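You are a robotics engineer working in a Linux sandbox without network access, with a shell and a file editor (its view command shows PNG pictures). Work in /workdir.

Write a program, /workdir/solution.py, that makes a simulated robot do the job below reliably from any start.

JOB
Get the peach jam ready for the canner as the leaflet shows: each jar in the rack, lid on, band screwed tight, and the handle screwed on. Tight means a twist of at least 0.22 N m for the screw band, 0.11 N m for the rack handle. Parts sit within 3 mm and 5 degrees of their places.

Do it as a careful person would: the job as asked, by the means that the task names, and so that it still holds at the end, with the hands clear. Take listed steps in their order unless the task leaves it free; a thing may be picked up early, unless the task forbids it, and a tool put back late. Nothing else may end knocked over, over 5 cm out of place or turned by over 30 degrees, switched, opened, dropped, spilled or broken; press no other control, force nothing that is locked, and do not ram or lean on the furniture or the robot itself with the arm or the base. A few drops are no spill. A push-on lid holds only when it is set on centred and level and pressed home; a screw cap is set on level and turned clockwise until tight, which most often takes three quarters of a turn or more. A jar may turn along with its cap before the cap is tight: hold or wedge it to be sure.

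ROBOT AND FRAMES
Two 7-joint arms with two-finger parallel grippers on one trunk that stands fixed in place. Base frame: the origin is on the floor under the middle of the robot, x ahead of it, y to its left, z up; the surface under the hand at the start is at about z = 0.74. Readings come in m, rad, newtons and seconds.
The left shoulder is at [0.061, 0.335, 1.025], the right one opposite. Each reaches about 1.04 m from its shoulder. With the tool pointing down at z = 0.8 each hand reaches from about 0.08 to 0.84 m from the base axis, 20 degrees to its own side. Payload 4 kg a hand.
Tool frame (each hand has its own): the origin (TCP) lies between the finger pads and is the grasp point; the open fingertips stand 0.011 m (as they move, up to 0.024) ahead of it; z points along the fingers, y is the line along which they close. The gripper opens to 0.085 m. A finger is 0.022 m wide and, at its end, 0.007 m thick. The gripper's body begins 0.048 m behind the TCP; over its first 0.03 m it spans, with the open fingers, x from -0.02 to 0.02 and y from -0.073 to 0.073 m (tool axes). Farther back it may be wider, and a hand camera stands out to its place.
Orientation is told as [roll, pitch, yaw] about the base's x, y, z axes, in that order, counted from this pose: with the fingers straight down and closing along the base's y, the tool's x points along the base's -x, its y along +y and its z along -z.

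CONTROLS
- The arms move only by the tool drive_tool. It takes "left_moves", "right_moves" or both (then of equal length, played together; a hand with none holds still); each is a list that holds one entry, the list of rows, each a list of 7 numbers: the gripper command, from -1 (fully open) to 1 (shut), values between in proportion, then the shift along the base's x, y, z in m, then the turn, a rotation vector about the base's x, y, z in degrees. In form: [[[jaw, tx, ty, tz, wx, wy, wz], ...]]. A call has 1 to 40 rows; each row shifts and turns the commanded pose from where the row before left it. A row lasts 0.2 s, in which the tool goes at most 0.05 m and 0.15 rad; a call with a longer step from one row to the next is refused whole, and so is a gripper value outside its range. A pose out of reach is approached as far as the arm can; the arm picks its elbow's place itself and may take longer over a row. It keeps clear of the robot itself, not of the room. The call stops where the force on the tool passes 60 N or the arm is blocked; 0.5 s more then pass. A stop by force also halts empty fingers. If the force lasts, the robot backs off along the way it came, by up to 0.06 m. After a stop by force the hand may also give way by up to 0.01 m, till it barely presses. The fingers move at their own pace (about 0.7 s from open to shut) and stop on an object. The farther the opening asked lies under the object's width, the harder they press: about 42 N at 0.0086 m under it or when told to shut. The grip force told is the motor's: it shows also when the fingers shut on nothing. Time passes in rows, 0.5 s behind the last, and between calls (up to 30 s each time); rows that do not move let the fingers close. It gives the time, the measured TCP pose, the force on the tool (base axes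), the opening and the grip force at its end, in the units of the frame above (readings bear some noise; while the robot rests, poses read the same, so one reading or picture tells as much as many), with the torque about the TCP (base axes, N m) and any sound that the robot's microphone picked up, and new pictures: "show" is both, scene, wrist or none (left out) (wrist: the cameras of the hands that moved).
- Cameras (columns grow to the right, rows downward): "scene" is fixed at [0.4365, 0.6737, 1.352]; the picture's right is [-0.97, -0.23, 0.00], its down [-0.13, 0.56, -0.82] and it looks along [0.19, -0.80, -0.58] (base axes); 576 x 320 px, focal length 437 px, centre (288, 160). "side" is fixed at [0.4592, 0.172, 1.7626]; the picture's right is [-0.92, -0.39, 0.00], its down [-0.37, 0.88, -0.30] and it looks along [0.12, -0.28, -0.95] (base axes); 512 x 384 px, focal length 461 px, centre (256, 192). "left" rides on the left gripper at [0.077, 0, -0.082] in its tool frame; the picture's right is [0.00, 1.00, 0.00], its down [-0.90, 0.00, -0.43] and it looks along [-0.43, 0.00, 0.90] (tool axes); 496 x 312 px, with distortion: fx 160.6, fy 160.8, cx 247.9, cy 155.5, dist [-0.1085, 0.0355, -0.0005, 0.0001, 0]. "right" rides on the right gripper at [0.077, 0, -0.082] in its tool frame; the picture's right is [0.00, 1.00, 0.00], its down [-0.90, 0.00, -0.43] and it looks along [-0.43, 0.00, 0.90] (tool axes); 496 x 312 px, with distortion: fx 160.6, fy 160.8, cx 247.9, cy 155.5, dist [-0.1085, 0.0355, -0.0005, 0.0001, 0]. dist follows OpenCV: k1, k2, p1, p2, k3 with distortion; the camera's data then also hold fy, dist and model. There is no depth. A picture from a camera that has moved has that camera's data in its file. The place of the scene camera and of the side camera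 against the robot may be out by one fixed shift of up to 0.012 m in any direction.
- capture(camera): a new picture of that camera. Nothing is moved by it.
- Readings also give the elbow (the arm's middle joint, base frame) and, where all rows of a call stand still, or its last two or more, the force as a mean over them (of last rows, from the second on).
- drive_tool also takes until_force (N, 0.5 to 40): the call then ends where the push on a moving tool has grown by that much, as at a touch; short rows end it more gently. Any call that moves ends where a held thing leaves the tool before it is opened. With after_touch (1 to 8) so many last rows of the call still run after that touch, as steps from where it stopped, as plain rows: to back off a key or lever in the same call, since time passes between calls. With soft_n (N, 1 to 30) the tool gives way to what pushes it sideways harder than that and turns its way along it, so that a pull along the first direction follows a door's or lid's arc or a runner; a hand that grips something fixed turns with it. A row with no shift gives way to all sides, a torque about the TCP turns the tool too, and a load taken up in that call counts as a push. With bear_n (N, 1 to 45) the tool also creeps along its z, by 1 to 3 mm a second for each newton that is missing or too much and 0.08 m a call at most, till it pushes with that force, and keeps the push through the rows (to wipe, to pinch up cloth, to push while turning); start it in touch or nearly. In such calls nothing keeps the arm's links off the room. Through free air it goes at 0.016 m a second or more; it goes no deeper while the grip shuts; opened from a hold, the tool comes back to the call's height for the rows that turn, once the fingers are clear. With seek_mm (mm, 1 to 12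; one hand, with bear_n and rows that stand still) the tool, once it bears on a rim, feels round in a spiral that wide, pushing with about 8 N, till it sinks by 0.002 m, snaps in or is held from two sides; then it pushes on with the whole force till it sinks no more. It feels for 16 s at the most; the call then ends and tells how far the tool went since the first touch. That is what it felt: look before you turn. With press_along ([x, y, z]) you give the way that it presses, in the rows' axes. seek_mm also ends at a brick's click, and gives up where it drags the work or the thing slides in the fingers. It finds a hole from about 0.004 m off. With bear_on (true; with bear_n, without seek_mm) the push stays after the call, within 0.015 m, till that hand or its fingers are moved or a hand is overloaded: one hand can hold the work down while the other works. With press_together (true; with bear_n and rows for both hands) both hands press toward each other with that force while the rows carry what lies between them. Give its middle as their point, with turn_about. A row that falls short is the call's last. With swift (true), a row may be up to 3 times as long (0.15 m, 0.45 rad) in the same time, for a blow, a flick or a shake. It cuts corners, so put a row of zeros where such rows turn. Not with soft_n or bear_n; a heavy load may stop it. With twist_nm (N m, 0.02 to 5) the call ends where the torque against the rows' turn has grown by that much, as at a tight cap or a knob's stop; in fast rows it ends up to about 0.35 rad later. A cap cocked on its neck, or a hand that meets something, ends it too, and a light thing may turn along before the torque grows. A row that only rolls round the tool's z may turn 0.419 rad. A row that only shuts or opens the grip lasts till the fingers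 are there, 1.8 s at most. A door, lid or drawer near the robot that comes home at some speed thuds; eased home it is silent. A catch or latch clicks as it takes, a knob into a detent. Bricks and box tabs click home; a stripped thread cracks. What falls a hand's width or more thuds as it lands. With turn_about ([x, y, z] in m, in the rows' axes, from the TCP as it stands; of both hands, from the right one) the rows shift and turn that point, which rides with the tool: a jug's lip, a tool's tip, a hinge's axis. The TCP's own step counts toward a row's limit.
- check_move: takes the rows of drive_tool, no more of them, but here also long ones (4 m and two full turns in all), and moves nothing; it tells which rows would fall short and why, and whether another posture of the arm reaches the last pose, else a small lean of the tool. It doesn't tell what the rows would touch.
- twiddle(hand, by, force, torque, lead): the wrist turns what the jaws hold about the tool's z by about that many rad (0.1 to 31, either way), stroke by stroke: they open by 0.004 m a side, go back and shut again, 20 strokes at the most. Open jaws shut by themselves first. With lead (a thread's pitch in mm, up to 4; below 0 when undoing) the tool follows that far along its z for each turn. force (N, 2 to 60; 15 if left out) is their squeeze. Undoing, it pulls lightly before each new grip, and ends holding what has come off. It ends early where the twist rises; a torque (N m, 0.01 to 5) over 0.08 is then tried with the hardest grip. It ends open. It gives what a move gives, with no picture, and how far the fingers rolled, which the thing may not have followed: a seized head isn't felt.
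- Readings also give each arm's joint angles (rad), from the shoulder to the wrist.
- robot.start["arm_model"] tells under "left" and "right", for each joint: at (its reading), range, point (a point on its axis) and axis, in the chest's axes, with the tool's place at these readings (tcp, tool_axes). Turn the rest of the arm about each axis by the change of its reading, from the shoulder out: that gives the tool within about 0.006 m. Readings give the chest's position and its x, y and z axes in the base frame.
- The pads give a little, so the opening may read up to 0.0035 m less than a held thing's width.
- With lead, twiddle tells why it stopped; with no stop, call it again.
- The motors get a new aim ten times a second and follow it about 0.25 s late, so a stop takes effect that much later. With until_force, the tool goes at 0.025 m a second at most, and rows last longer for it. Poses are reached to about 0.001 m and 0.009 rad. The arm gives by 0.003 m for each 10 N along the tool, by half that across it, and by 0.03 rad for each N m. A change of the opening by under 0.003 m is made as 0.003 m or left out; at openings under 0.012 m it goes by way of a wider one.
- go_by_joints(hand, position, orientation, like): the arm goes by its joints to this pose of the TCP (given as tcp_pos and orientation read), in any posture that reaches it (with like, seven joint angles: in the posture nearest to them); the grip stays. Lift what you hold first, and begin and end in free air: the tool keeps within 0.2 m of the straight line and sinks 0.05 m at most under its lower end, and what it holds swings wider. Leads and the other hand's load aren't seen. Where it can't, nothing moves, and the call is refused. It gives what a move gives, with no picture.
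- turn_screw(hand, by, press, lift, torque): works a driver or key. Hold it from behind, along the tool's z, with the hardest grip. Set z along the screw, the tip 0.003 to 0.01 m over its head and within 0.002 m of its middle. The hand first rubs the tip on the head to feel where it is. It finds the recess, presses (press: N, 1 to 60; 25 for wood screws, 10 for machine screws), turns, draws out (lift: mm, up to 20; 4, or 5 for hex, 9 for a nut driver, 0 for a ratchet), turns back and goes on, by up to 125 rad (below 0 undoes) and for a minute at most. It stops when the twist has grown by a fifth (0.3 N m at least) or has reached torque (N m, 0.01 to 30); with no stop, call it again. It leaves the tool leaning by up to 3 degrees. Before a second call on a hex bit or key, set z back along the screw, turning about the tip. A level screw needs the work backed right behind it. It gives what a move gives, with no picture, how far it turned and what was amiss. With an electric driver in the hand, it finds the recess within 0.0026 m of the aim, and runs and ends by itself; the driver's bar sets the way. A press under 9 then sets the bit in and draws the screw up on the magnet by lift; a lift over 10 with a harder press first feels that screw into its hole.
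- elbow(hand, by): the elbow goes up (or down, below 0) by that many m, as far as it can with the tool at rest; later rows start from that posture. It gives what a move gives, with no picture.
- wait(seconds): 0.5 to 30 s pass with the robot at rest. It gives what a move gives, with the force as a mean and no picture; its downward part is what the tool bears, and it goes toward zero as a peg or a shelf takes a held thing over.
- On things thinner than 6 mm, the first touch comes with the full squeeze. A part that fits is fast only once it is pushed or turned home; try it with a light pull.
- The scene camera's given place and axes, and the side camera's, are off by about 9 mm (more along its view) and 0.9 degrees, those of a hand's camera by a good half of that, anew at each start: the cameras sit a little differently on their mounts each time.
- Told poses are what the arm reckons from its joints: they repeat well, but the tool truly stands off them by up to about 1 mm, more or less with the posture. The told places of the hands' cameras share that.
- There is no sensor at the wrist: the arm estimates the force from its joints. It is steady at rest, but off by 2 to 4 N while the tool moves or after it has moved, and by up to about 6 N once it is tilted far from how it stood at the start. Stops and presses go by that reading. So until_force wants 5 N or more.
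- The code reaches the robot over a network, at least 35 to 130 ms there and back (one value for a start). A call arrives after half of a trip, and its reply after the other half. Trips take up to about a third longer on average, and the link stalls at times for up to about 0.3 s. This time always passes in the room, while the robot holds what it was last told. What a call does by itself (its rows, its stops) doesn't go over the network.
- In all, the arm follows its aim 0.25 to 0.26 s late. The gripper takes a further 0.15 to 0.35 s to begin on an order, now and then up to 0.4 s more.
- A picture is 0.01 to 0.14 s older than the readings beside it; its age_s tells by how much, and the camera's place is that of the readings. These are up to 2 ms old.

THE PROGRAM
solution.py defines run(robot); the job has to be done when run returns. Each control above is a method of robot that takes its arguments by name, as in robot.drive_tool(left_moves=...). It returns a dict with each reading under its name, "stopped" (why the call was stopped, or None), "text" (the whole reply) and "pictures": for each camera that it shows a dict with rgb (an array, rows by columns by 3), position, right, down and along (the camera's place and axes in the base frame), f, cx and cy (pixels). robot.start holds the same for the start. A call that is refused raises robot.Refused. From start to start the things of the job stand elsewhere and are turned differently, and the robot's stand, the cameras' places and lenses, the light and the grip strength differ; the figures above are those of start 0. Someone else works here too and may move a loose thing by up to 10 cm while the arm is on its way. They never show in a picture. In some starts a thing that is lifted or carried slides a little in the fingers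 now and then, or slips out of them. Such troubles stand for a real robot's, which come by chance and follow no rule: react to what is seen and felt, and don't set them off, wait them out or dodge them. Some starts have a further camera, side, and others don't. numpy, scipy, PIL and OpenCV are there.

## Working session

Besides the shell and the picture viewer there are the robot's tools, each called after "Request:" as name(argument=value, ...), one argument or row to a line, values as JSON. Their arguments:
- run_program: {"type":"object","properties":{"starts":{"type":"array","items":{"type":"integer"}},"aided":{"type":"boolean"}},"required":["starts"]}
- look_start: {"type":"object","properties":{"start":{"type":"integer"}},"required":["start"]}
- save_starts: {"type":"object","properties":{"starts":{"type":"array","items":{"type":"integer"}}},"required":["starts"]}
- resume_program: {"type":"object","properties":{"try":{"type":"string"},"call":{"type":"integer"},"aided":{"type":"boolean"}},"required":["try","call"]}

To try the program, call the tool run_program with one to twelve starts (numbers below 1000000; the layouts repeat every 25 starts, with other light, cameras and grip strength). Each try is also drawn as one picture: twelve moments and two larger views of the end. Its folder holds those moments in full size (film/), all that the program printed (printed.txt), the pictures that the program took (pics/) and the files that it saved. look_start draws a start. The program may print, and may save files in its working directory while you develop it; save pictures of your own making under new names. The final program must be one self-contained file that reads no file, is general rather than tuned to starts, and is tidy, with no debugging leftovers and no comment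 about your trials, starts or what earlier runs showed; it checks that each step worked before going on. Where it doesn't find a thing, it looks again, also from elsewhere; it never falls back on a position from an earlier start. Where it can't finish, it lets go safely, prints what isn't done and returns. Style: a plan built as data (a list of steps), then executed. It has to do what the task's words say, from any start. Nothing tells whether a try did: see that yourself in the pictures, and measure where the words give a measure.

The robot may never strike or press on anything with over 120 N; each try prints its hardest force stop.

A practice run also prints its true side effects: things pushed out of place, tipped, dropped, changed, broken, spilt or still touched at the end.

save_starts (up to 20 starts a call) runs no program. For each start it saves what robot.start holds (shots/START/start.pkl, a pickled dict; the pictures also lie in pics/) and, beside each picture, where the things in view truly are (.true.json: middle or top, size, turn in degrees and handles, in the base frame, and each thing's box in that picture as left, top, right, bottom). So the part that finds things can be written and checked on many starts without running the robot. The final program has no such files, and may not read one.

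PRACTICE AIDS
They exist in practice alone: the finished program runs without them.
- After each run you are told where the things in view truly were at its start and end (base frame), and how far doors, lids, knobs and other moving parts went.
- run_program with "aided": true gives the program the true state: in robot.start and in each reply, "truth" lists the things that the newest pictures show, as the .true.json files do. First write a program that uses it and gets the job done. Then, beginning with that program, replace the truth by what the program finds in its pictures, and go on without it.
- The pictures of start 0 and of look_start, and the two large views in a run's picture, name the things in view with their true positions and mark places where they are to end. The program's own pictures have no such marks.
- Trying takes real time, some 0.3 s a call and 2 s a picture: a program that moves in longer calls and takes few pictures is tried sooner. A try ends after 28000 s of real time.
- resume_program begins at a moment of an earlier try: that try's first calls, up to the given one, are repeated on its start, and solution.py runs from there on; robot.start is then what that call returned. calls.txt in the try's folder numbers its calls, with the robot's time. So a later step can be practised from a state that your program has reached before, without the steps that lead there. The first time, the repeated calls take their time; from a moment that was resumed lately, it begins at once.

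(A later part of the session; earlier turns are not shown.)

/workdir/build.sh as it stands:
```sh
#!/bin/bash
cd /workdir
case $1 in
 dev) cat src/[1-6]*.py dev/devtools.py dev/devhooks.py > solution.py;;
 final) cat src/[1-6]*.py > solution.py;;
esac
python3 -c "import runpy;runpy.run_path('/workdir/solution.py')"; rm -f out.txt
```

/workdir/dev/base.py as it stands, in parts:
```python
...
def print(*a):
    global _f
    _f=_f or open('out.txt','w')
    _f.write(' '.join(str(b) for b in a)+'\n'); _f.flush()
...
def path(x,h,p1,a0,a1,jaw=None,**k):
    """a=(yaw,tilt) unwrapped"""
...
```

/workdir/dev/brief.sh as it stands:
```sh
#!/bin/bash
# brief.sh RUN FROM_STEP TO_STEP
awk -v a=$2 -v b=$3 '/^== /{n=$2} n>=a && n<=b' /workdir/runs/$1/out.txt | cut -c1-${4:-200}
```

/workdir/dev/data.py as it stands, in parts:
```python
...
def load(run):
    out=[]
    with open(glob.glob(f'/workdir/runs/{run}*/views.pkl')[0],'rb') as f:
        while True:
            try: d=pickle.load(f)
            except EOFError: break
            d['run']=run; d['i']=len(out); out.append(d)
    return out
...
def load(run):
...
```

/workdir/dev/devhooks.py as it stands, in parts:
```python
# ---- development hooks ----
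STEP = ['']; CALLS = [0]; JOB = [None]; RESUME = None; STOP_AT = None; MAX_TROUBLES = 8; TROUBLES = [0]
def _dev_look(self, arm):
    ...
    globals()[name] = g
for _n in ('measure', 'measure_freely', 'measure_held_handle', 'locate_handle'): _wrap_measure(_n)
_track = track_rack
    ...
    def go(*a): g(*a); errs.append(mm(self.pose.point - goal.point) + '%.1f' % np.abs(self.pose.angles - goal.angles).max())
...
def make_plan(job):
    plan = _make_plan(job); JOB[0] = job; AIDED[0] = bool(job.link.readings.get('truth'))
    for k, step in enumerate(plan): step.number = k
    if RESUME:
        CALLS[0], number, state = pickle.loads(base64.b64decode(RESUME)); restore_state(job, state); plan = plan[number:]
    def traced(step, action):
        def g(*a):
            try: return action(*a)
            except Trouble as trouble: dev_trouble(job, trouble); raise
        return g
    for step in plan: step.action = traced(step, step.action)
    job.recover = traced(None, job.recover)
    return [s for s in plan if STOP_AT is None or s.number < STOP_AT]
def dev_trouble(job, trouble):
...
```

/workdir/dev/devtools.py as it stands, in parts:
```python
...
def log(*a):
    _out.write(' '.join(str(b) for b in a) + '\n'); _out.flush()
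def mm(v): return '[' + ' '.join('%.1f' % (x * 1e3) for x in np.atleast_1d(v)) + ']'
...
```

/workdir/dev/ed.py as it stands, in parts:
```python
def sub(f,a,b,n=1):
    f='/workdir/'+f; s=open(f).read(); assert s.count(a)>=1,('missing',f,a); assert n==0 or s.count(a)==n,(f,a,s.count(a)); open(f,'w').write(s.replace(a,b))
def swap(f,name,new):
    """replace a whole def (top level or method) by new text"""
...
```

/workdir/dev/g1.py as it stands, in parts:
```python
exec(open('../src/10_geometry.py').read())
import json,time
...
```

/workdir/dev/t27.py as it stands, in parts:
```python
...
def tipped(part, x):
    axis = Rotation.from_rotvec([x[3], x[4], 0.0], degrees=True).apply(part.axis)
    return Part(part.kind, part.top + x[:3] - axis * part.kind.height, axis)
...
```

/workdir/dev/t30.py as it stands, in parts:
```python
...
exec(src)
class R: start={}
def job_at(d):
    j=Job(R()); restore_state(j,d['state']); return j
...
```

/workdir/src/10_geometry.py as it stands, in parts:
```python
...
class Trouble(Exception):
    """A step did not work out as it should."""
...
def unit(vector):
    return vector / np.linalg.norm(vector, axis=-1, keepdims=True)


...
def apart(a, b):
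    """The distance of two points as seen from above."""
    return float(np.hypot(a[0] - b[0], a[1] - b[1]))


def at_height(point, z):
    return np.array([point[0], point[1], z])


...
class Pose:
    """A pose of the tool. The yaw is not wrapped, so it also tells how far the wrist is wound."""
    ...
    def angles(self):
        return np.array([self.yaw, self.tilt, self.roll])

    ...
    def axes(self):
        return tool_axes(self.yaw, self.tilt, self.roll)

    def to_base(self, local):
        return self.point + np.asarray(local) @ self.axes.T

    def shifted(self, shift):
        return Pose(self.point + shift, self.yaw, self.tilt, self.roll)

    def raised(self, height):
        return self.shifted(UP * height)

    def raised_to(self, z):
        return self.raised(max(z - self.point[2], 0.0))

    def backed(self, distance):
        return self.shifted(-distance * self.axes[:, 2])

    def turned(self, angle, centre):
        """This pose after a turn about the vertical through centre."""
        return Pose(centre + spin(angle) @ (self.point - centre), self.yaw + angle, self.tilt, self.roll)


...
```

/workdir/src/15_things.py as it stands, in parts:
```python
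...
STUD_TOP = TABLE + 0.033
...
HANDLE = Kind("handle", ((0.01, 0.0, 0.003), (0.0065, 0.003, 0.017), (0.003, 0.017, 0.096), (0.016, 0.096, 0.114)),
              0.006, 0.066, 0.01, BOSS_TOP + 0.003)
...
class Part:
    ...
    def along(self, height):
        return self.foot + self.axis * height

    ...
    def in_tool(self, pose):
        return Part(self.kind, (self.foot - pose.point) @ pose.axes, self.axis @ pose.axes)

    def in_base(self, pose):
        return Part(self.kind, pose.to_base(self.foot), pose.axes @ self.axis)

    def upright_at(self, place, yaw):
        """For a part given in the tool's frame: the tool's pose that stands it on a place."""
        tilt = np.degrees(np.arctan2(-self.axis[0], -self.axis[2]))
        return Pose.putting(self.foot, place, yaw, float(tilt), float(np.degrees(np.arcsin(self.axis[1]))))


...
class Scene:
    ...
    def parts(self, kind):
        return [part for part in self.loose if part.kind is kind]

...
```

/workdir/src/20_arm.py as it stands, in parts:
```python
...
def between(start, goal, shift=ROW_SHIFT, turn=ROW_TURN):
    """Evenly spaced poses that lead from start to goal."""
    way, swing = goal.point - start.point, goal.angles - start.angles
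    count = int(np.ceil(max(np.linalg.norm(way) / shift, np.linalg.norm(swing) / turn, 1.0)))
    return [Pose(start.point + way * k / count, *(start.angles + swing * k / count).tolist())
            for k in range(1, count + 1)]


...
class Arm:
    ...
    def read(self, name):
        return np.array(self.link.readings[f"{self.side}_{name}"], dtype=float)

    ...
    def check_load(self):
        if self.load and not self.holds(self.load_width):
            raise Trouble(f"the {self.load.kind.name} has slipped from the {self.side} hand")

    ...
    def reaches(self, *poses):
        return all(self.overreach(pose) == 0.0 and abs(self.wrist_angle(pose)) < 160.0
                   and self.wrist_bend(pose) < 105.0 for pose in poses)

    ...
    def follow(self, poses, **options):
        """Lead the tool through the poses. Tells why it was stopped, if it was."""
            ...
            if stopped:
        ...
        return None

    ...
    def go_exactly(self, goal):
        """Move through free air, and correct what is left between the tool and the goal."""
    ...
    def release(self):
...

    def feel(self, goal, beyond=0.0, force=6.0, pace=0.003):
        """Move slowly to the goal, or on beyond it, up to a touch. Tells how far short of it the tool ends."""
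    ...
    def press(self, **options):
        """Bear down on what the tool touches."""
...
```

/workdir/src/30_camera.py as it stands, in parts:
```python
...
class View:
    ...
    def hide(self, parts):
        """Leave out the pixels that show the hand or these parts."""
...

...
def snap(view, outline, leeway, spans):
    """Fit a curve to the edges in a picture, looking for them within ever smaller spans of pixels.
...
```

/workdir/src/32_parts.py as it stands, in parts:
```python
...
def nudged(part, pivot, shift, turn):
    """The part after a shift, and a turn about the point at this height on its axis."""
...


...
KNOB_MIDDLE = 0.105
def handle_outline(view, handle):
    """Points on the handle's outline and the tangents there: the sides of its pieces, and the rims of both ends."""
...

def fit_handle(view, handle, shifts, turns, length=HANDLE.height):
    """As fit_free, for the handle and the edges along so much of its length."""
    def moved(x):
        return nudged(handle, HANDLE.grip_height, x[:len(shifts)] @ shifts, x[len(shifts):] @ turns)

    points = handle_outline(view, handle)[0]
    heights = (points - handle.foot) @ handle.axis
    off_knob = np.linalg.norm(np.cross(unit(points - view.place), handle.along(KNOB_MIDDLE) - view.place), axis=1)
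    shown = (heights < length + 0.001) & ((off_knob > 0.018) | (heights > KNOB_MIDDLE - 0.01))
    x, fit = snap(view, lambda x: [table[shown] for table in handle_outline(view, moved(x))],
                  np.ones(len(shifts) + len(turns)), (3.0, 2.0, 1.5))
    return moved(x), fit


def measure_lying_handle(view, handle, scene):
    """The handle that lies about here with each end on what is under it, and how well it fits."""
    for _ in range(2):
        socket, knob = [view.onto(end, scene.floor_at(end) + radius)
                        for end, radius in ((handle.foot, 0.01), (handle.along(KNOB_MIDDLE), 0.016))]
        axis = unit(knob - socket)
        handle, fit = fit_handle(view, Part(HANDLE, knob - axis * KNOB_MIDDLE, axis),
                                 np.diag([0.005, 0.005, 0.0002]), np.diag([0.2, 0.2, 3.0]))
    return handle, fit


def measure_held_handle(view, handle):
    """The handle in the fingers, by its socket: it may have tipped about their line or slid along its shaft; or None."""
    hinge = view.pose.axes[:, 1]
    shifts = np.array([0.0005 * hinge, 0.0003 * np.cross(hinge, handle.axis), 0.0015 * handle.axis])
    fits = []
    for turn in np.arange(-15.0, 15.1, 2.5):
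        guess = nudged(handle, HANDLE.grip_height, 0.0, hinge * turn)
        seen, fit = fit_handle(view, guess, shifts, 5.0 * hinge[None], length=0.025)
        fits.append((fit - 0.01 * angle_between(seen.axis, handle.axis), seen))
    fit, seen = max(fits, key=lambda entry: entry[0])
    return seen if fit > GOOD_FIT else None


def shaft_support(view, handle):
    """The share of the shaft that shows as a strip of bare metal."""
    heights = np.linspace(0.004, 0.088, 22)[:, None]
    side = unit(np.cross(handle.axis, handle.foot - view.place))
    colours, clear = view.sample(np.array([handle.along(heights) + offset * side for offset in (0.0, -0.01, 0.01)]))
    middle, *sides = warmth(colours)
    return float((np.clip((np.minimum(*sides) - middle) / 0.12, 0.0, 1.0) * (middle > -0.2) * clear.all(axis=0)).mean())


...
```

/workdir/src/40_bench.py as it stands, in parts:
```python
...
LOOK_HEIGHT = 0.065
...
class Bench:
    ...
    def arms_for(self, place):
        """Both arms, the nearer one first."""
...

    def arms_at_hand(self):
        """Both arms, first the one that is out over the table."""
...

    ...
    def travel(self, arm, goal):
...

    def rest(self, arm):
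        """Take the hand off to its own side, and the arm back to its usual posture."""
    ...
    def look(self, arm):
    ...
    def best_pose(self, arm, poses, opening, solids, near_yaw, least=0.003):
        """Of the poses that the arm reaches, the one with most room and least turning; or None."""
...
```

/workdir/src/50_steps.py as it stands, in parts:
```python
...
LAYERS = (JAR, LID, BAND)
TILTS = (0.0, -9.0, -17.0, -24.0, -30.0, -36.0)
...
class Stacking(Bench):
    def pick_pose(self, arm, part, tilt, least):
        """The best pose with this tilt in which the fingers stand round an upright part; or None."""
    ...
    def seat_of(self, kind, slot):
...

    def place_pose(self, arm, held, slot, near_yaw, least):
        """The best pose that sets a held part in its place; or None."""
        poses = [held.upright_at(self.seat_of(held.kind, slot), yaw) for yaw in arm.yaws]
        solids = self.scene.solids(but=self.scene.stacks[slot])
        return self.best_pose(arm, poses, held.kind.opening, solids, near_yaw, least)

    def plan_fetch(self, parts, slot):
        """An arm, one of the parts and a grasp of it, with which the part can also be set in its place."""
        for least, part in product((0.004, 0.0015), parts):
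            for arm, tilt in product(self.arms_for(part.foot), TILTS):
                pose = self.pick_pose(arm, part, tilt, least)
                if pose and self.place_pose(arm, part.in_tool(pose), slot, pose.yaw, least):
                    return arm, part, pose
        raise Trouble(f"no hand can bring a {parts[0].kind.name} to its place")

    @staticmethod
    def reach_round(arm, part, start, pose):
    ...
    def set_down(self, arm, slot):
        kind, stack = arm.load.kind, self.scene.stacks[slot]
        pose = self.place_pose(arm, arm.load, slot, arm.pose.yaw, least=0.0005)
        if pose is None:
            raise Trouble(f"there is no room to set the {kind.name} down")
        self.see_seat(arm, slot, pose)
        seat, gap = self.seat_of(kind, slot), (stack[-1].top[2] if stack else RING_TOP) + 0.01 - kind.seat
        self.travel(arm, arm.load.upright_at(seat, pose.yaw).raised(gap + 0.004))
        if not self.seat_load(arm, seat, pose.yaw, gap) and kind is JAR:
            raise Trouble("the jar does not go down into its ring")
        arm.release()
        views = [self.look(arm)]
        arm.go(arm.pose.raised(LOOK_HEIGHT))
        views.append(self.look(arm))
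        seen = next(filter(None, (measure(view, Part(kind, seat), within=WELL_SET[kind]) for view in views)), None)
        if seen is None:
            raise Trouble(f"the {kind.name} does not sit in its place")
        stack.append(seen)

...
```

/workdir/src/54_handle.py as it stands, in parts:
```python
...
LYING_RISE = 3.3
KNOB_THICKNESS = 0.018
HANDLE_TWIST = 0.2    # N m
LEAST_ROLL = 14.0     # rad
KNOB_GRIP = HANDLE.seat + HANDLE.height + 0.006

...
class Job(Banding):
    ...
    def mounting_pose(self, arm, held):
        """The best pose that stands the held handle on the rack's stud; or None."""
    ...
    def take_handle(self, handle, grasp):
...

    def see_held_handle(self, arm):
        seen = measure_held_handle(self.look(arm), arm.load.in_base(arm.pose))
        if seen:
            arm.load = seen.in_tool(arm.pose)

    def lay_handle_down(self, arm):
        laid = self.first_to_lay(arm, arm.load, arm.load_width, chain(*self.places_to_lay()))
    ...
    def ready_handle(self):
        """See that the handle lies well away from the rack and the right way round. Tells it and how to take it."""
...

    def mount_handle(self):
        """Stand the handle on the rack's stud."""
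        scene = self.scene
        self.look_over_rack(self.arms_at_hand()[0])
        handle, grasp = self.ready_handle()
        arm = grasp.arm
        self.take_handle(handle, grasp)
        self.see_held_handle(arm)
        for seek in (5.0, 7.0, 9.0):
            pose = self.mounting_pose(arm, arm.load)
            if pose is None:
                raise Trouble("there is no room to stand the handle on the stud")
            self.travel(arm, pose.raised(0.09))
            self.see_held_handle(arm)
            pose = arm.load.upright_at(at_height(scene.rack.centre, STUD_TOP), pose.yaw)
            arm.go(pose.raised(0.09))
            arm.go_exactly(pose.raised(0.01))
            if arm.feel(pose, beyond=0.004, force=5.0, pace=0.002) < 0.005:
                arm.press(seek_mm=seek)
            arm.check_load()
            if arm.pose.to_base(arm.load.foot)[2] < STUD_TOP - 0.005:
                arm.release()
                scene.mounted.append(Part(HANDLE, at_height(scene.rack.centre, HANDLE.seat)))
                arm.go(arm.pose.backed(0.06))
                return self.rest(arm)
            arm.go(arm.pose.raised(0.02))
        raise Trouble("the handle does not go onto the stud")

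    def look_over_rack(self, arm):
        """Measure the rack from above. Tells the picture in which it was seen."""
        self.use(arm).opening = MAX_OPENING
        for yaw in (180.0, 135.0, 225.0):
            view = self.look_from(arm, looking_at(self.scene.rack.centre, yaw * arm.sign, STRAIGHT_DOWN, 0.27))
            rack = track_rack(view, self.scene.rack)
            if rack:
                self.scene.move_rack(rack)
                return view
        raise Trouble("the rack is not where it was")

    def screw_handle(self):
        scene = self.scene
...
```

```bash
cd /workdir && cat dev/ed.py && python3 - <<'E'
import sys; sys.path.insert(0,'dev')
from ed import *
sub('src/54_handle.py','''    def see_held_handle(self, arm):
        seen = measure_held_handle(self.look(arm), arm.load.in_base(arm.pose))
        if seen:
            arm.load = seen.in_tool(arm.pose)

''','')
s=open('src/54_handle.py').read()
a=s.index('    def mount_handle(self):'); b=s.index('    def look_over_rack')
s=s[:a]+'''    def mount_handle(self):
        """Stand the handle on the rack's stud, allowing for its having tipped in the fingers."""
        scene = self.scene
        self.look_over_rack(self.arms_at_hand()[0])
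        handle, grasp = self.ready_handle()
        arm = grasp.arm
        self.take_handle(handle, grasp)
        for tipping in TIPPINGS:
            held = nudged(arm.load, HANDLE.grip_height, 0.0, [0.0, tipping, 0.0])
            pose = self.mounting_pose(arm, held)
            if pose is None:
                continue
            pose = pose.raised(STUD_TOP - HANDLE.seat)
            self.travel(arm, pose.raised(0.08))
            if self.feel_for_stud(arm, pose):
                arm.release()
                scene.mounted.append(Part(HANDLE, at_height(scene.rack.centre, HANDLE.seat)))
                arm.go(arm.pose.backed(0.06))
                return self.rest(arm)
            arm.follow(between(arm.pose, arm.pose.raised(0.02), shift=0.005))
        raise Trouble("the handle does not go onto the stud")

    @staticmethod
    def feel_for_stud(arm, pose):
        """Rest the socket's rim on the stud, then feel for the hole. Tells whether it has sunk as far as it should."""
        aside = pose.shifted(0.0065 * pose.axes[:, 1])
        arm.go_exactly(aside.raised(0.015))
        arm.feel(aside, beyond=0.008, force=5.0, pace=0.002)
        arm.press()
        on_rim = arm.pose.point[2]
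        arm.go(aside.raised_to(on_rim).raised(0.005))
        arm.go_exactly(pose.raised_to(on_rim).raised(0.004))
        arm.feel(pose.raised(on_rim - pose.point[2]), beyond=0.007, force=5.0, pace=0.002)
        arm.press()
        if on_rim - arm.pose.point[2] < SOCKET_DEPTHS[0]:
            arm.press(seek_mm=5.0)
        arm.check_load()
        return SOCKET_DEPTHS[0] < on_rim - arm.pose.point[2] < SOCKET_DEPTHS[1]

'''+s[b:]
s=s.replace('''KNOB_GRIP = HANDLE.seat''','''TIPPINGS = (0.0, 5.0, -5.0, 0.0, 10.0, -10.0)
SOCKET_DEPTHS = (0.0062, 0.0105)    # between these it has taken the stud; a socket beside the stud sinks farther
KNOB_GRIP = HANDLE.seat''')
open('src/54_handle.py','w').write(s)
s=open('src/32_parts.py').read()
a=s.index('def measure_held_handle'); b=s.index('def shaft_support')
s=s[:a]+s[b:]
a=s.index('def fit_handle'); b=s.index('def measure_lying_handle')
s=s[:a]+'''def fit_handle(view, handle, shifts, turns):
    """As fit_free, for the handle and those of its edges that the knob does not hide."""
    def moved(x):
        return nudged(handle, HANDLE.grip_height, x[:len(shifts)] @ shifts, x[len(shifts):] @ turns)

    points = handle_outline(view, handle)[0]
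    off_knob = np.linalg.norm(np.cross(unit(points - view.place), handle.along(KNOB_MIDDLE) - view.place), axis=1)
    shown = (off_knob > 0.018) | ((points - handle.foot) @ handle.axis > KNOB_MIDDLE - 0.01)
    x, fit = snap(view, lambda x: [table[shown] for table in handle_outline(view, moved(x))],
                  np.ones(len(shifts) + len(turns)), (3.0, 2.0, 1.5))
    return moved(x), fit


'''+s[b:]
open('src/32_parts.py','w').write(s)
sub('dev/devhooks.py',"'measure_held_handle', ","")
open('dev/devhooks.py','a').write('''_press = Arm.press
def _dev_press(self, **k):
    _press(self, **k)
    if self.load and self.load.kind is HANDLE: log('     press', k, 'foot', mm(self.pose.to_base(self.load.foot) - at_height(JOB[0].scene.rack.centre, STUD_TOP)), 'F', self.read('wrist_force'), self.pose.angles.round())
Arm.press = _dev_press
''')
E
for r in 032_start111 032_start131 029_start5; do echo $r; dev/brief.sh $r 23 23 200; done; echo; grep -h -B3 -A3 TROUBLE runs/032_start23/out.txt runs/032_start125/out.txt | cut -c1-230 | head -60
```

```text
def sub(f,a,b,n=1):
    f='/workdir/'+f; s=open(f).read(); assert s.count(a)>=1,('missing',f,a); assert n==0 or s.count(a)==n,(f,a,s.count(a)); open(f,'w').write(s.replace(a,b))
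def swap(f,name,new):
    """replace a whole def (top level or method) by new text"""
    import re
    f='/workdir/'+f; L=open(f).read().split('\n')
    idx=[i for i,l in enumerate(L) if re.match(r'\s*def '+name+r'\(',l)]; assert len(idx)==1,(name,idx)
    i=idx[0]; ind=len(L[i])-len(L[i].lstrip()); j=i+1
    while j<len(L) and (not L[j].strip() or len(L[j])-len(L[j].lstrip())>ind): j+=1
    while not L[j-1].strip(): j-=1
    while L[i-1].strip().startswith('@'): i-=1
    L[i:j]=new.strip('\n').split('\n'); open(f,'w').write('\n'.join(L))
032_start111
== 23 lay the handle ready call 475 t 755.8 cpu 65
     locate_handle see_handle #109 handle  shift [-1.1 -0.3 -0.5] err [0.1 -0.4 -0.3] lean 91/92
     take right [775.0 -152.5 757.7] [-217.   -0.   -1.] w 0.0159
   ! 484 stopped in row 10 (right hand): the held thing left the tool; the commanded pose is now the measured one
TROUBLE call 484 the handle has slipped from the right hand [('ready_handle', 2009), ('lay_handle_down', 1991), ('travel', 1318), ('check_load', 543)]
     right t 778.2 [ 0.5895 -0.1797  0.8135] [-270.    -0.4    2.8] F [-0.4  0.6  1.6] T [-0.05  0.   -0.08] w 0.0088 0.0 j [ 0.7  1.   0.8  1.4 -0.7  1.2 -1.3]
     survey board [ 0.6647 -0.1016  0.753 ] leaflet True missing [0, 0, 0, 0] h[694.5 -176.6]
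     locate_handle see_handle #116 handle  shift [1.2 -1.3 -0.1] err [1.8 0.2 0.2] lean 87/87
032_start131
== 23 lay the handle ready call 488 t 769.2 cpu 70
     locate_handle see_handle #106 handle  shift [-1.7 -0.2 -0.3] err [-0.5 -0.1 0.2] lean 87/87
     exact reach_round right [1.4 -0.1 3.5]0.4 [-0.7 -1.0 -3.0]0.5 [-0.7 0.8 -0.5]0.4 [-0.2 -0.3 -0.3]0.2 j [ 0.1  1.3  0.3  0.5 -0.   1.2 -0.7]
     take right [919.9 -281.4 750.0] [-214.  -20.    3.] w 0.0151
TROUBLE call 499 the handle has slipped from the right hand [('ready_handle', 2009), ('lay_handle_down', 1991), ('travel', 1318), ('check_load', 543)]
     right t 788.7 [ 0.5877 -0.3297  0.8143] [-270.    -0.2    2.8] F [-0.3 -2.  -0.3] T [ 0.13 -0.09  0.25] w 0.0143 15.9 j [ 0.2  0.8  0.3  1.5 -0.3  1.  -1.3]
     rack #107 shift [1.9 1.5] -0.1 err [1.0 0.6]
     survey board [ 0.6613 -0.2515  0.753 ] leaflet True missing [0, 0, 0, 0] h[690.7 -340.9]
     locate_handle see_handle #113 handle  shift [0.6 1.3 0.2] err [0.4 -1.1 -0.7] lean 87/87
029_start5
== 23 lay the handle ready call 488 t 768.9 cpu 82
     locate_handle see_handle #119 handle  NONE, prior err [1.6 -6.0 -0.1] lean 91/91
     locate_handle see_handle #120 handle  shift [0.1 7.7 0.1] err [2.1 0.3 -0.0] lean 91/91
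     take right [655.8 -375.0 758.0] [-162.    1.    0.] w 0.0068
     feel lay_handle_down short [0.2] right [-340.   -4.   -0.] F [1.  2.4 3. ] w 0.0068
     locate_handle see_handle #121 handle  shift [3.0 0.5 0.0] err [0.8 0.1 0.2] lean 87/87

     measure see_part #42 lid 0.42 shift [0.2 -0.9 0.0] err [-1.0 0.9 0.0] lean 0/0
     measure_freely pick #43 lid 0.64 shift [0.5 -0.4 0.0] err [-0.5 0.5 0.0] lean 0/0
     take right [536.5 -199.5 761.0] [-170.   -9.    0.] w 0.05
TROUBLE call 154 there is no room to set the lid down [('fill', 1673), ('set_down', 1635)]
     right t 236.9 [ 0.5326 -0.1996  0.8151] [-170.    -8.7    0.1] F [0.4 1.7 1.1] T [-0.34  0.02  0.02] w 0.05 17.1 j [ 0.4  0.6  0.2  1.8 -0.2  0.5  0.1]
     feel put_back short [0.1] right [-170.   -9.    0.] F [-1.6  0.5  2.2] w 0.05
     measure review #45 jar 0.93 shift [0.7 -0.5 0.0] err [-0.3 0.6 0.0] lean 0/0
--
     measure see_part #81 band 0.86 shift [0.7 -0.1 0.0] err [-0.9 1.1 0.0] lean 0/0
     measure_freely pick #82 band 0.85 shift [-0.4 -0.8 -0.9] err [-1.1 0.5 -0.9] lean 2/0
     take right [545.8 -373.7 740.0] [-140.   -9.    0.] w 0.0565
TROUBLE call 289 there is no room to set the band down [('fill', 1673), ('set_down', 1635)]
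     right t 399.0 [ 0.5442 -0.3749  0.7978] [-139.8   -8.8    0.1] F [-0.7 -0.4 -0.7] T [ 0.15 -0.12 -0.02] w 0.0565 17.3 j [-0.2  0.7 -0.1  1.8 -0.1  0.6  1. ]
     feel put_back short [-0.4] right [-140.   -9.    0.] F [-1.7 -0.1  2.9] w 0.0565
     measure review #84 jar 0.63 NONE, prior err [0.1 0.5 0.0] lean 0/0
--
   ! 345 right hand out of reach, approached as far as the arm can: row 1 (row 1: joint 4 at its end (1 is at the shoulder); short by 0.006 m and 0.07 rad)
   ! 346 right hand out of reach, approached as far as the arm can: row 1 (row 1: joint 4 at its end (1 is at the shoulder); short by 0.007 m and 0.052 rad)
     exact line_up right [-2.3 -2.3 -1.4]3.9 [-3.4 -2.4 -0.9]3.8 [-3.7 -2.7 -0.8]3.7 [-4.5 -3.6 -0.9]3.5 [-5.6 -4.1 -2.0]3.3 j [ 0.6  1.4  0.2  0.  -0.2  1.7 -0.1]
TROUBLE call 346 the right hand does not get to its pose [('fill', 1673), ('set_down', 1639), ('seat_load', 1629), ('<genexpr>', 1629), ('line_up', 1602)]
     right t 480.6 [0.6596 0.1033 0.8439] [-150.3   -3.    -0.1] F [-2.3  0.7  0.5] T [-0.09 -0.22  0.12] w 0.0565 16.8 j [ 0.6  1.4  0.2  0.  -0.2  1.7 -0.1]
     feel put_back short [-0.1] right [-230.   -9.    0.] F [-0.8  0.1  2.4] w 0.0561
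     measure review #99 jar 0.73 NONE, prior err [-0.7 -0.1 0.0] lean 0/0
--
     exact mount_handle right [-1.0 -2.3 -8.2]0.5 [1.0 2.4 8.5]0.4 [-0.3 -0.6 1.1]0.3 [0.3 -0.2 -1.7]0.3 [0.2 0.1 0.3]0.1 j [ 0.9  1.1 -0.2  1.1  1.3  1.3  1. ]
     feel mount_handle short [-3.7] right [-30.  56.   0.] F [-1.7 -0.2 -8.7] w 0.0067
   ! 740 the right tool went since the first touch: [-0.0023, 0.0054, 0.0352]
TROUBLE call 741 the handle does not go onto the stud [('screw_handle', 2054), ('mount_handle', 2038)]
     right t 1220.7 [0.6245 0.0745 0.8958] [-29.9  56.5   0.1] F [-1.2 -0.4  0.3] T [-0.38 -0.34  0.39] w 0.0067 29.5 j [ 0.9  1.1 -0.2  1.1  1.2  1.3  1.1]
     feel lay_handle_down short [0.8] right [-180.  -31.   -0.] F [-2.   1.3  1.5] w 0.0067
     rack #150 shift [0.1 -2.7] 0.6 err [-0.4 -0.1]
--
     measure see_part #42 lid 0.42 shift [-0.4 1.8 0.0] err [0.1 0.6 0.0] lean 0/0
     measure_freely pick #43 lid 0.61 shift [-1.0 -0.2 0.0] err [-0.9 0.4 0.0] lean 0/0
     take right [600.1 -286.6 761.0] [-170.   -9.   -0.] w 0.0504
TROUBLE call 156 there is no room to set the lid down [('fill', 1673), ('set_down', 1635)]
     right t 231.5 [ 0.5985 -0.2874  0.8151] [-169.8   -9.    -0.4] F [ 0.3 -0.6  0.3] T [ 0.11 -0.03  0.1 ] w 0.0504 17.8 j [ 0.3  0.7  0.3  1.7 -0.4  0.7  0.4]
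     feel put_back short [-0.2] right [-170.   -9.   -0.] F [1.8 0.1 0.2] w 0.0504
     measure review #45 jar 0.82 shift [-0.3 0.3 0.0] err [-0.5 1.0 0.0] lean 0/0
```

```bash
cd /workdir && python3 - <<'E'
import sys; sys.path.insert(0,'dev')
from ed import *
sub('src/54_handle.py','KNOB_THICKNESS = 0.018','KNOB_THICKNESS = 0.016')
sub('src/10_geometry.py','''    def turned(self, angle, centre):''','''    def tipped(self, angle):
        return Pose(self.point, self.yaw, self.tilt + angle, self.roll)

    def turned(self, angle, centre):''')
swap('src/50_steps.py','place_pose','''
    def place_pose(self, arm, held, slot, near_yaw, least, spare):
        """The best pose that sets a held part in its place, in reach even if it tips by spare degrees; or None."""
        poses = [held.upright_at(self.seat_of(held.kind, slot), yaw) for yaw in arm.yaws]
        poses = [pose for pose in poses if arm.reaches(pose.tipped(spare).raised(LOOK_HEIGHT))]
        solids = self.scene.solids(but=self.scene.stacks[slot])
        return self.best_pose(arm, poses, held.kind.opening, solids, near_yaw, least)
''')
swap('src/50_steps.py','plan_fetch','''
    def plan_fetch(self, parts, slot):
        """An arm, one of the parts and a grasp of it, with which the part can also be set in its place."""
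        for (least, spare), part in product(((0.004, 6.0), (0.004, 1.5), (0.0015, 1.5), (0.0015, 0.0)), parts):
            for arm, tilt in product(self.arms_for(part.foot), TILTS):
                pose = self.pick_pose(arm, part, tilt, least)
                if pose and self.place_pose(arm, part.in_tool(pose), slot, pose.yaw, least, spare):
                    return arm, part, pose
        raise Trouble(f"no hand can bring a {parts[0].kind.name} to its place")
''')
sub('src/50_steps.py','''        pose = self.place_pose(arm, arm.load, slot, arm.pose.yaw, least=0.0005)
''','''        pose = (self.place_pose(arm, arm.load, slot, arm.pose.yaw, least=0.0035, spare=5.0)
                or self.place_pose(arm, arm.load, slot, arm.pose.yaw, least=0.0005, spare=0.0))
''')
sub('dev/devhooks.py',"return [s for s in plan if STOP_AT is None or s.number < STOP_AT]","return [s for s in plan if (STOP_AT is None or s.number < STOP_AT) and s.number not in SKIP]")
sub('dev/devhooks.py',"STOP_AT = None;","STOP_AT = None; SKIP = ();")
E
cd dev && cat > t44.py <<'E'
from t30 import *
import collections
# compare planned tilts, old vs new, at each pick of earlier runs
C=collections.Counter()
for run in ['032_start23','032_start125','032_start24','032_start102','032_start131','029_start5','029_start16','032_start145']:
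    out=[]
    for d in load(run):
        if d['tag'].startswith('pick<'):
            j=job_at(d); slot=j.slot_in_work; kind=LAYERS[len(j.scene.stacks[slot])]
            p=Pose(*d['pose']); part=min(j.scene.parts(kind),key=lambda q:apart(q.foot,p.point))
            for a in (j.left,j.right):
                j.link.readings.update({a.side+'_tcp_pos':a.home.point,a.side+'_orientation':[0,0,np.radians(a.home.yaw)]})
            arm,_,pose=j.plan_fetch([part],slot)
            out.append('%s%d:%s%d>%s%d'%(kind.name[0],slot,d['side'][0],round(p.tilt),arm.side[0],pose.tilt))
    print(run,' '.join(out))
E
time python3 t44.py
```

```text
Traceback (most recent call last):
  File "/workdir/dev/t44.py", line 9, in <module>
    j=job_at(d); slot=j.slot_in_work; kind=LAYERS[len(j.scene.stacks[slot])]
  File "/workdir/dev/t30.py", line 7, in job_at
    j=Job(R()); restore_state(j,d['state']); return j
                ~~~~~~~~~~~~~^^^^^^^^^^^^^^
  File "<string>", line 27, in restore_state
  File "/workdir/src/20_arm.py", line 61, in read
    return np.array(self.link.readings[f"{self.side}_{name}"], dtype=float)
                    ~~~~~~~~~~~~~~~~~~^^^^^^^^^^^^^^^^^^^^^^^
KeyError: 'left_joint angles'

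real	0m0.589s
user	0m0.577s
sys	0m0.126s
```

```bash
cd /workdir/dev && cat devtools.py && sed -i "s/^class R: start={}/class R: start={s+'_'+k:v for s,g in (('left',1),('right',-1)) for k,v in (('joint angles',[0.]*7),('tcp_pos',[.47,.48*g,.96]),('orientation',[0,0,2.967*g]),('width',.085))}/" t30.py && time python3 t44.py
```

```text
# ---- development only ----
import pickle, sys, time, traceback, base64
np.set_printoptions(precision=4, suppress=True, linewidth=200)
_out = open('out.txt', 'w')
def log(*a):
    _out.write(' '.join(str(b) for b in a) + '\n'); _out.flush()
def mm(v): return '[' + ' '.join('%.1f' % (x * 1e3) for x in np.atleast_1d(v)) + ']'
def show(arm, tag=''):
    p = arm.pose; L = arm.link.readings
    log(tag, arm.side, 't', L['time_s'], p.point, p.angles.round(1), 'F', arm.read('wrist_force'), 'T', arm.read('torque'), 'w', arm.width, L[arm.side + '_finger_force'], 'j', arm.read('joint angles').round(1))
KINDS = {k.name: k for k in (JAR, LID, BAND, HANDLE, STUD)}
NAMES = {'jar': 'jam jar', 'lid': 'flat canning lid', 'band': 'screw band', 'handle': 'rack handle', 'rack': 'canning rack', 'stud': 'canning rack'}
pk = lambda p: None if p is None else (p.kind.name, p.foot.copy(), p.axis.copy())
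unpk = lambda p: None if p is None else Part(KINDS[p[0]], np.array(p[1]), np.array(p[2]))
def dump_state(job):
    s = job.scene; f = lambda o: None if o is None else tuple(vars(o).values())
    return dict(rack=f(s.rack), board=f(s.board), leaflet=f(s.leaflet), loose=[pk(p) for p in s.loose], stacks=[[pk(p) for p in t] for t in s.stacks], mounted=[pk(p) for p in s.mounted],
                arms=[(a.opening, a.mount, a.cast) for a in (job.left, job.right)])
def restore_state(job, d):
    s = job.scene; f = lambda c, o: None if o is None else c(*o)
    s.rack, s.board, s.leaflet = f(Rack, d['rack']), f(Board, d['board']), f(Box, d['leaflet'])
    s.loose = [unpk(p) for p in d['loose']]; s.stacks = [[unpk(p) for p in t] for t in d['stacks']]; s.mounted = [unpk(p) for p in d['mounted']]
    for a, (o, m, *c) in zip((job.left, job.right), d['arms']): a.opening, a.mount, a.cast = o, m, (c or [0.0])[0]
    job.surveyed = s.board is not None
    for a in (job.left, job.right): a.winding = a.sign * (MIDDLE_YAW - np.degrees(a.read('joint angles')[6]))Traceback (most recent call last):
  File "/workdir/dev/t44.py", line 9, in <module>
    j=job_at(d); slot=j.slot_in_work; kind=LAYERS[len(j.scene.stacks[slot])]
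                                                      ~~~~~~~~~~~~~~^^^^^^
TypeError: list indices must be integers or slices, not NoneType

real	0m0.449s
user	0m0.575s
sys	0m0.056s
```

```bash
cd /workdir/dev && sed -i "s/slot=j.slot_in_work;/slot=[k for k in range(4) if SLOT_NAMES[k] in d['step']][0];/; s/^import collections/import collections; SLOT_NAMES=('far left','near left','near right','far right')/" t44.py && time python3 t44.py
```

```text
032_start23 j0:l0>l0 j3:l0>l0 j1:l0>l0 j2:l0>l0 l0:r-9>r-17 l0:r-9>r-17 l3:r-9>r-17 l1:r0>r0 l2:r0>r0 b0:r-9>r-17 b0:r-9>r-17 b0:r-17>r-17 b3:r-9>r-17 b1:r0>r0 b2:r-17>r-17
032_start125 j0:l-9>l-17 j3:l-17>l-24 j1:l0>l0 j2:l0>l0 l0:r-9>r-17 l0:r-9>r-17 l3:r-9>r-17 l1:r0>r0 l2:r0>r0 b0:r-17>r-17 b3:r-9>r-17 b1:r0>r0 b2:r-9>r-9
032_start24 j0:l0>l0 j3:l-9>l-17 j1:l0>l0 j2:l0>l0 l0:r-17>r-24 l3:r-17>r-24 l1:r-9>r-17 l2:r0>r0 b0:r-17>r-24 b3:r-17>r-24 b1:r-17>r-17 b2:r-17>r-17
032_start102 j0:l0>l0 j3:l-9>l-17 j1:l0>l0 j2:l0>l0 l0:r-24>r-24 l3:r-17>r-17 l1:r-9>r-17 l2:r0>r0 b0:r-24>r-24 b3:r-17>r-17 b1:r-9>r-17 b2:r-9>r-9
032_start131 j0:l-9>l-9 j3:l-9>l-17 j1:l0>l0 j2:l0>l0 l0:r-17>r-24 l3:r-9>r-17 l1:r-9>r-9 l2:r0>r0 b0:r-17>r-24 b3:r-17>r-17 b1:r-9>r-9 b2:r0>r0
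029_start5 j0:l0>l0 j3:l0>l0 j1:l0>l0 j2:l0>l0 j2:l0>l0 l0:r0>r0 l3:r0>r0 l1:r0>r0 l2:r0>r0 b0:r0>r0 b3:r0>r0 b1:r-9>r-9 b2:r0>r0
029_start16 j0:l1>l0 j3:l0>l0 j1:l0>l0 j2:l0>l0 l0:r-17>r-24 l3:r-9>r-17 l1:r-9>r-17 l2:r0>r0 b0:r-17>r-24 b3:r-9>r-17 b1:r-17>r-17 b2:r-9>r-9
032_start145 j0:l0>l0 j3:l-9>l-17 j1:l0>l0 j2:l0>l0 l0:r-17>r-17 l3:r-9>r-17 l1:r0>r0 l2:r0>r0 b0:r-17>r-17 b3:r-9>r-17 b1:r-9>r-9 b2:r-17>r-17
real	0m31.677s
user	0m31.649s
sys	0m0.196s
```

```bash
cd /workdir && python3 - <<'E'
import sys; sys.path.insert(0,'dev')
from ed import *
sub('src/50_steps.py','((0.004, 6.0), (0.004, 1.5), (0.0015, 1.5), (0.0015, 0.0))','((0.004, 3.0), (0.0015, 2.0), (0.0015, 0.0))')
E
(cd dev && python3 t44.py) && ./build.sh dev && echo "SKIP = tuple(range(11,23))+(24,25,26,27)" >> solution.py
```

```text
032_start23 j0:l0>l0 j3:l0>l0 j1:l0>l0 j2:l0>l0 l0:r-9>r-17 l0:r-9>r-17 l3:r-9>r-9 l1:r0>r0 l2:r0>r0 b0:r-9>r-17 b0:r-9>r-17 b0:r-17>r-17 b3:r-9>r-9 b1:r0>r0 b2:r-17>r-17
032_start125 j0:l-9>l-9 j3:l-17>l-17 j1:l0>l0 j2:l0>l0 l0:r-9>r-17 l0:r-9>r-17 l3:r-9>r-9 l1:r0>r0 l2:r0>r0 b0:r-17>r-17 b3:r-9>r-9 b1:r0>r0 b2:r-9>r-9
032_start24 j0:l0>l0 j3:l-9>l-9 j1:l0>l0 j2:l0>l0 l0:r-17>r-24 l3:r-17>r-17 l1:r-9>r-9 l2:r0>r0 b0:r-17>r-24 b3:r-17>r-17 b1:r-17>r-17 b2:r-17>r-17
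032_start102 j0:l0>l0 j3:l-9>l-9 j1:l0>l0 j2:l0>l0 l0:r-24>r-24 l3:r-17>r-17 l1:r-9>r-9 l2:r0>r0 b0:r-24>r-24 b3:r-17>r-17 b1:r-9>r-9 b2:r-9>r-9
032_start131 j0:l-9>l-9 j3:l-9>l-17 j1:l0>l0 j2:l0>l0 l0:r-17>r-17 l3:r-9>r-17 l1:r-9>r-9 l2:r0>r0 b0:r-17>r-17 b3:r-17>r-17 b1:r-9>r-9 b2:r0>r0
029_start5 j0:l0>l0 j3:l0>l0 j1:l0>l0 j2:l0>l0 j2:l0>l0 l0:r0>r0 l3:r0>r0 l1:r0>r0 l2:r0>r0 b0:r0>r0 b3:r0>r0 b1:r-9>r-9 b2:r0>r0
029_start16 j0:l1>l0 j3:l0>l0 j1:l0>l0 j2:l0>l0 l0:r-17>r-24 l3:r-9>r-17 l1:r-9>r-9 l2:r0>r0 b0:r-17>r-24 b3:r-9>r-17 b1:r-17>r-17 b2:r-9>r-9
032_start145 j0:l0>l0 j3:l-9>l-9 j1:l0>l0 j2:l0>l0 l0:r-17>r-17 l3:r-9>r-9 l1:r0>r0 l2:r0>r0 b0:r-17>r-17 b3:r-9>r-9 b1:r-9>r-9 b2:r-17>r-17
```

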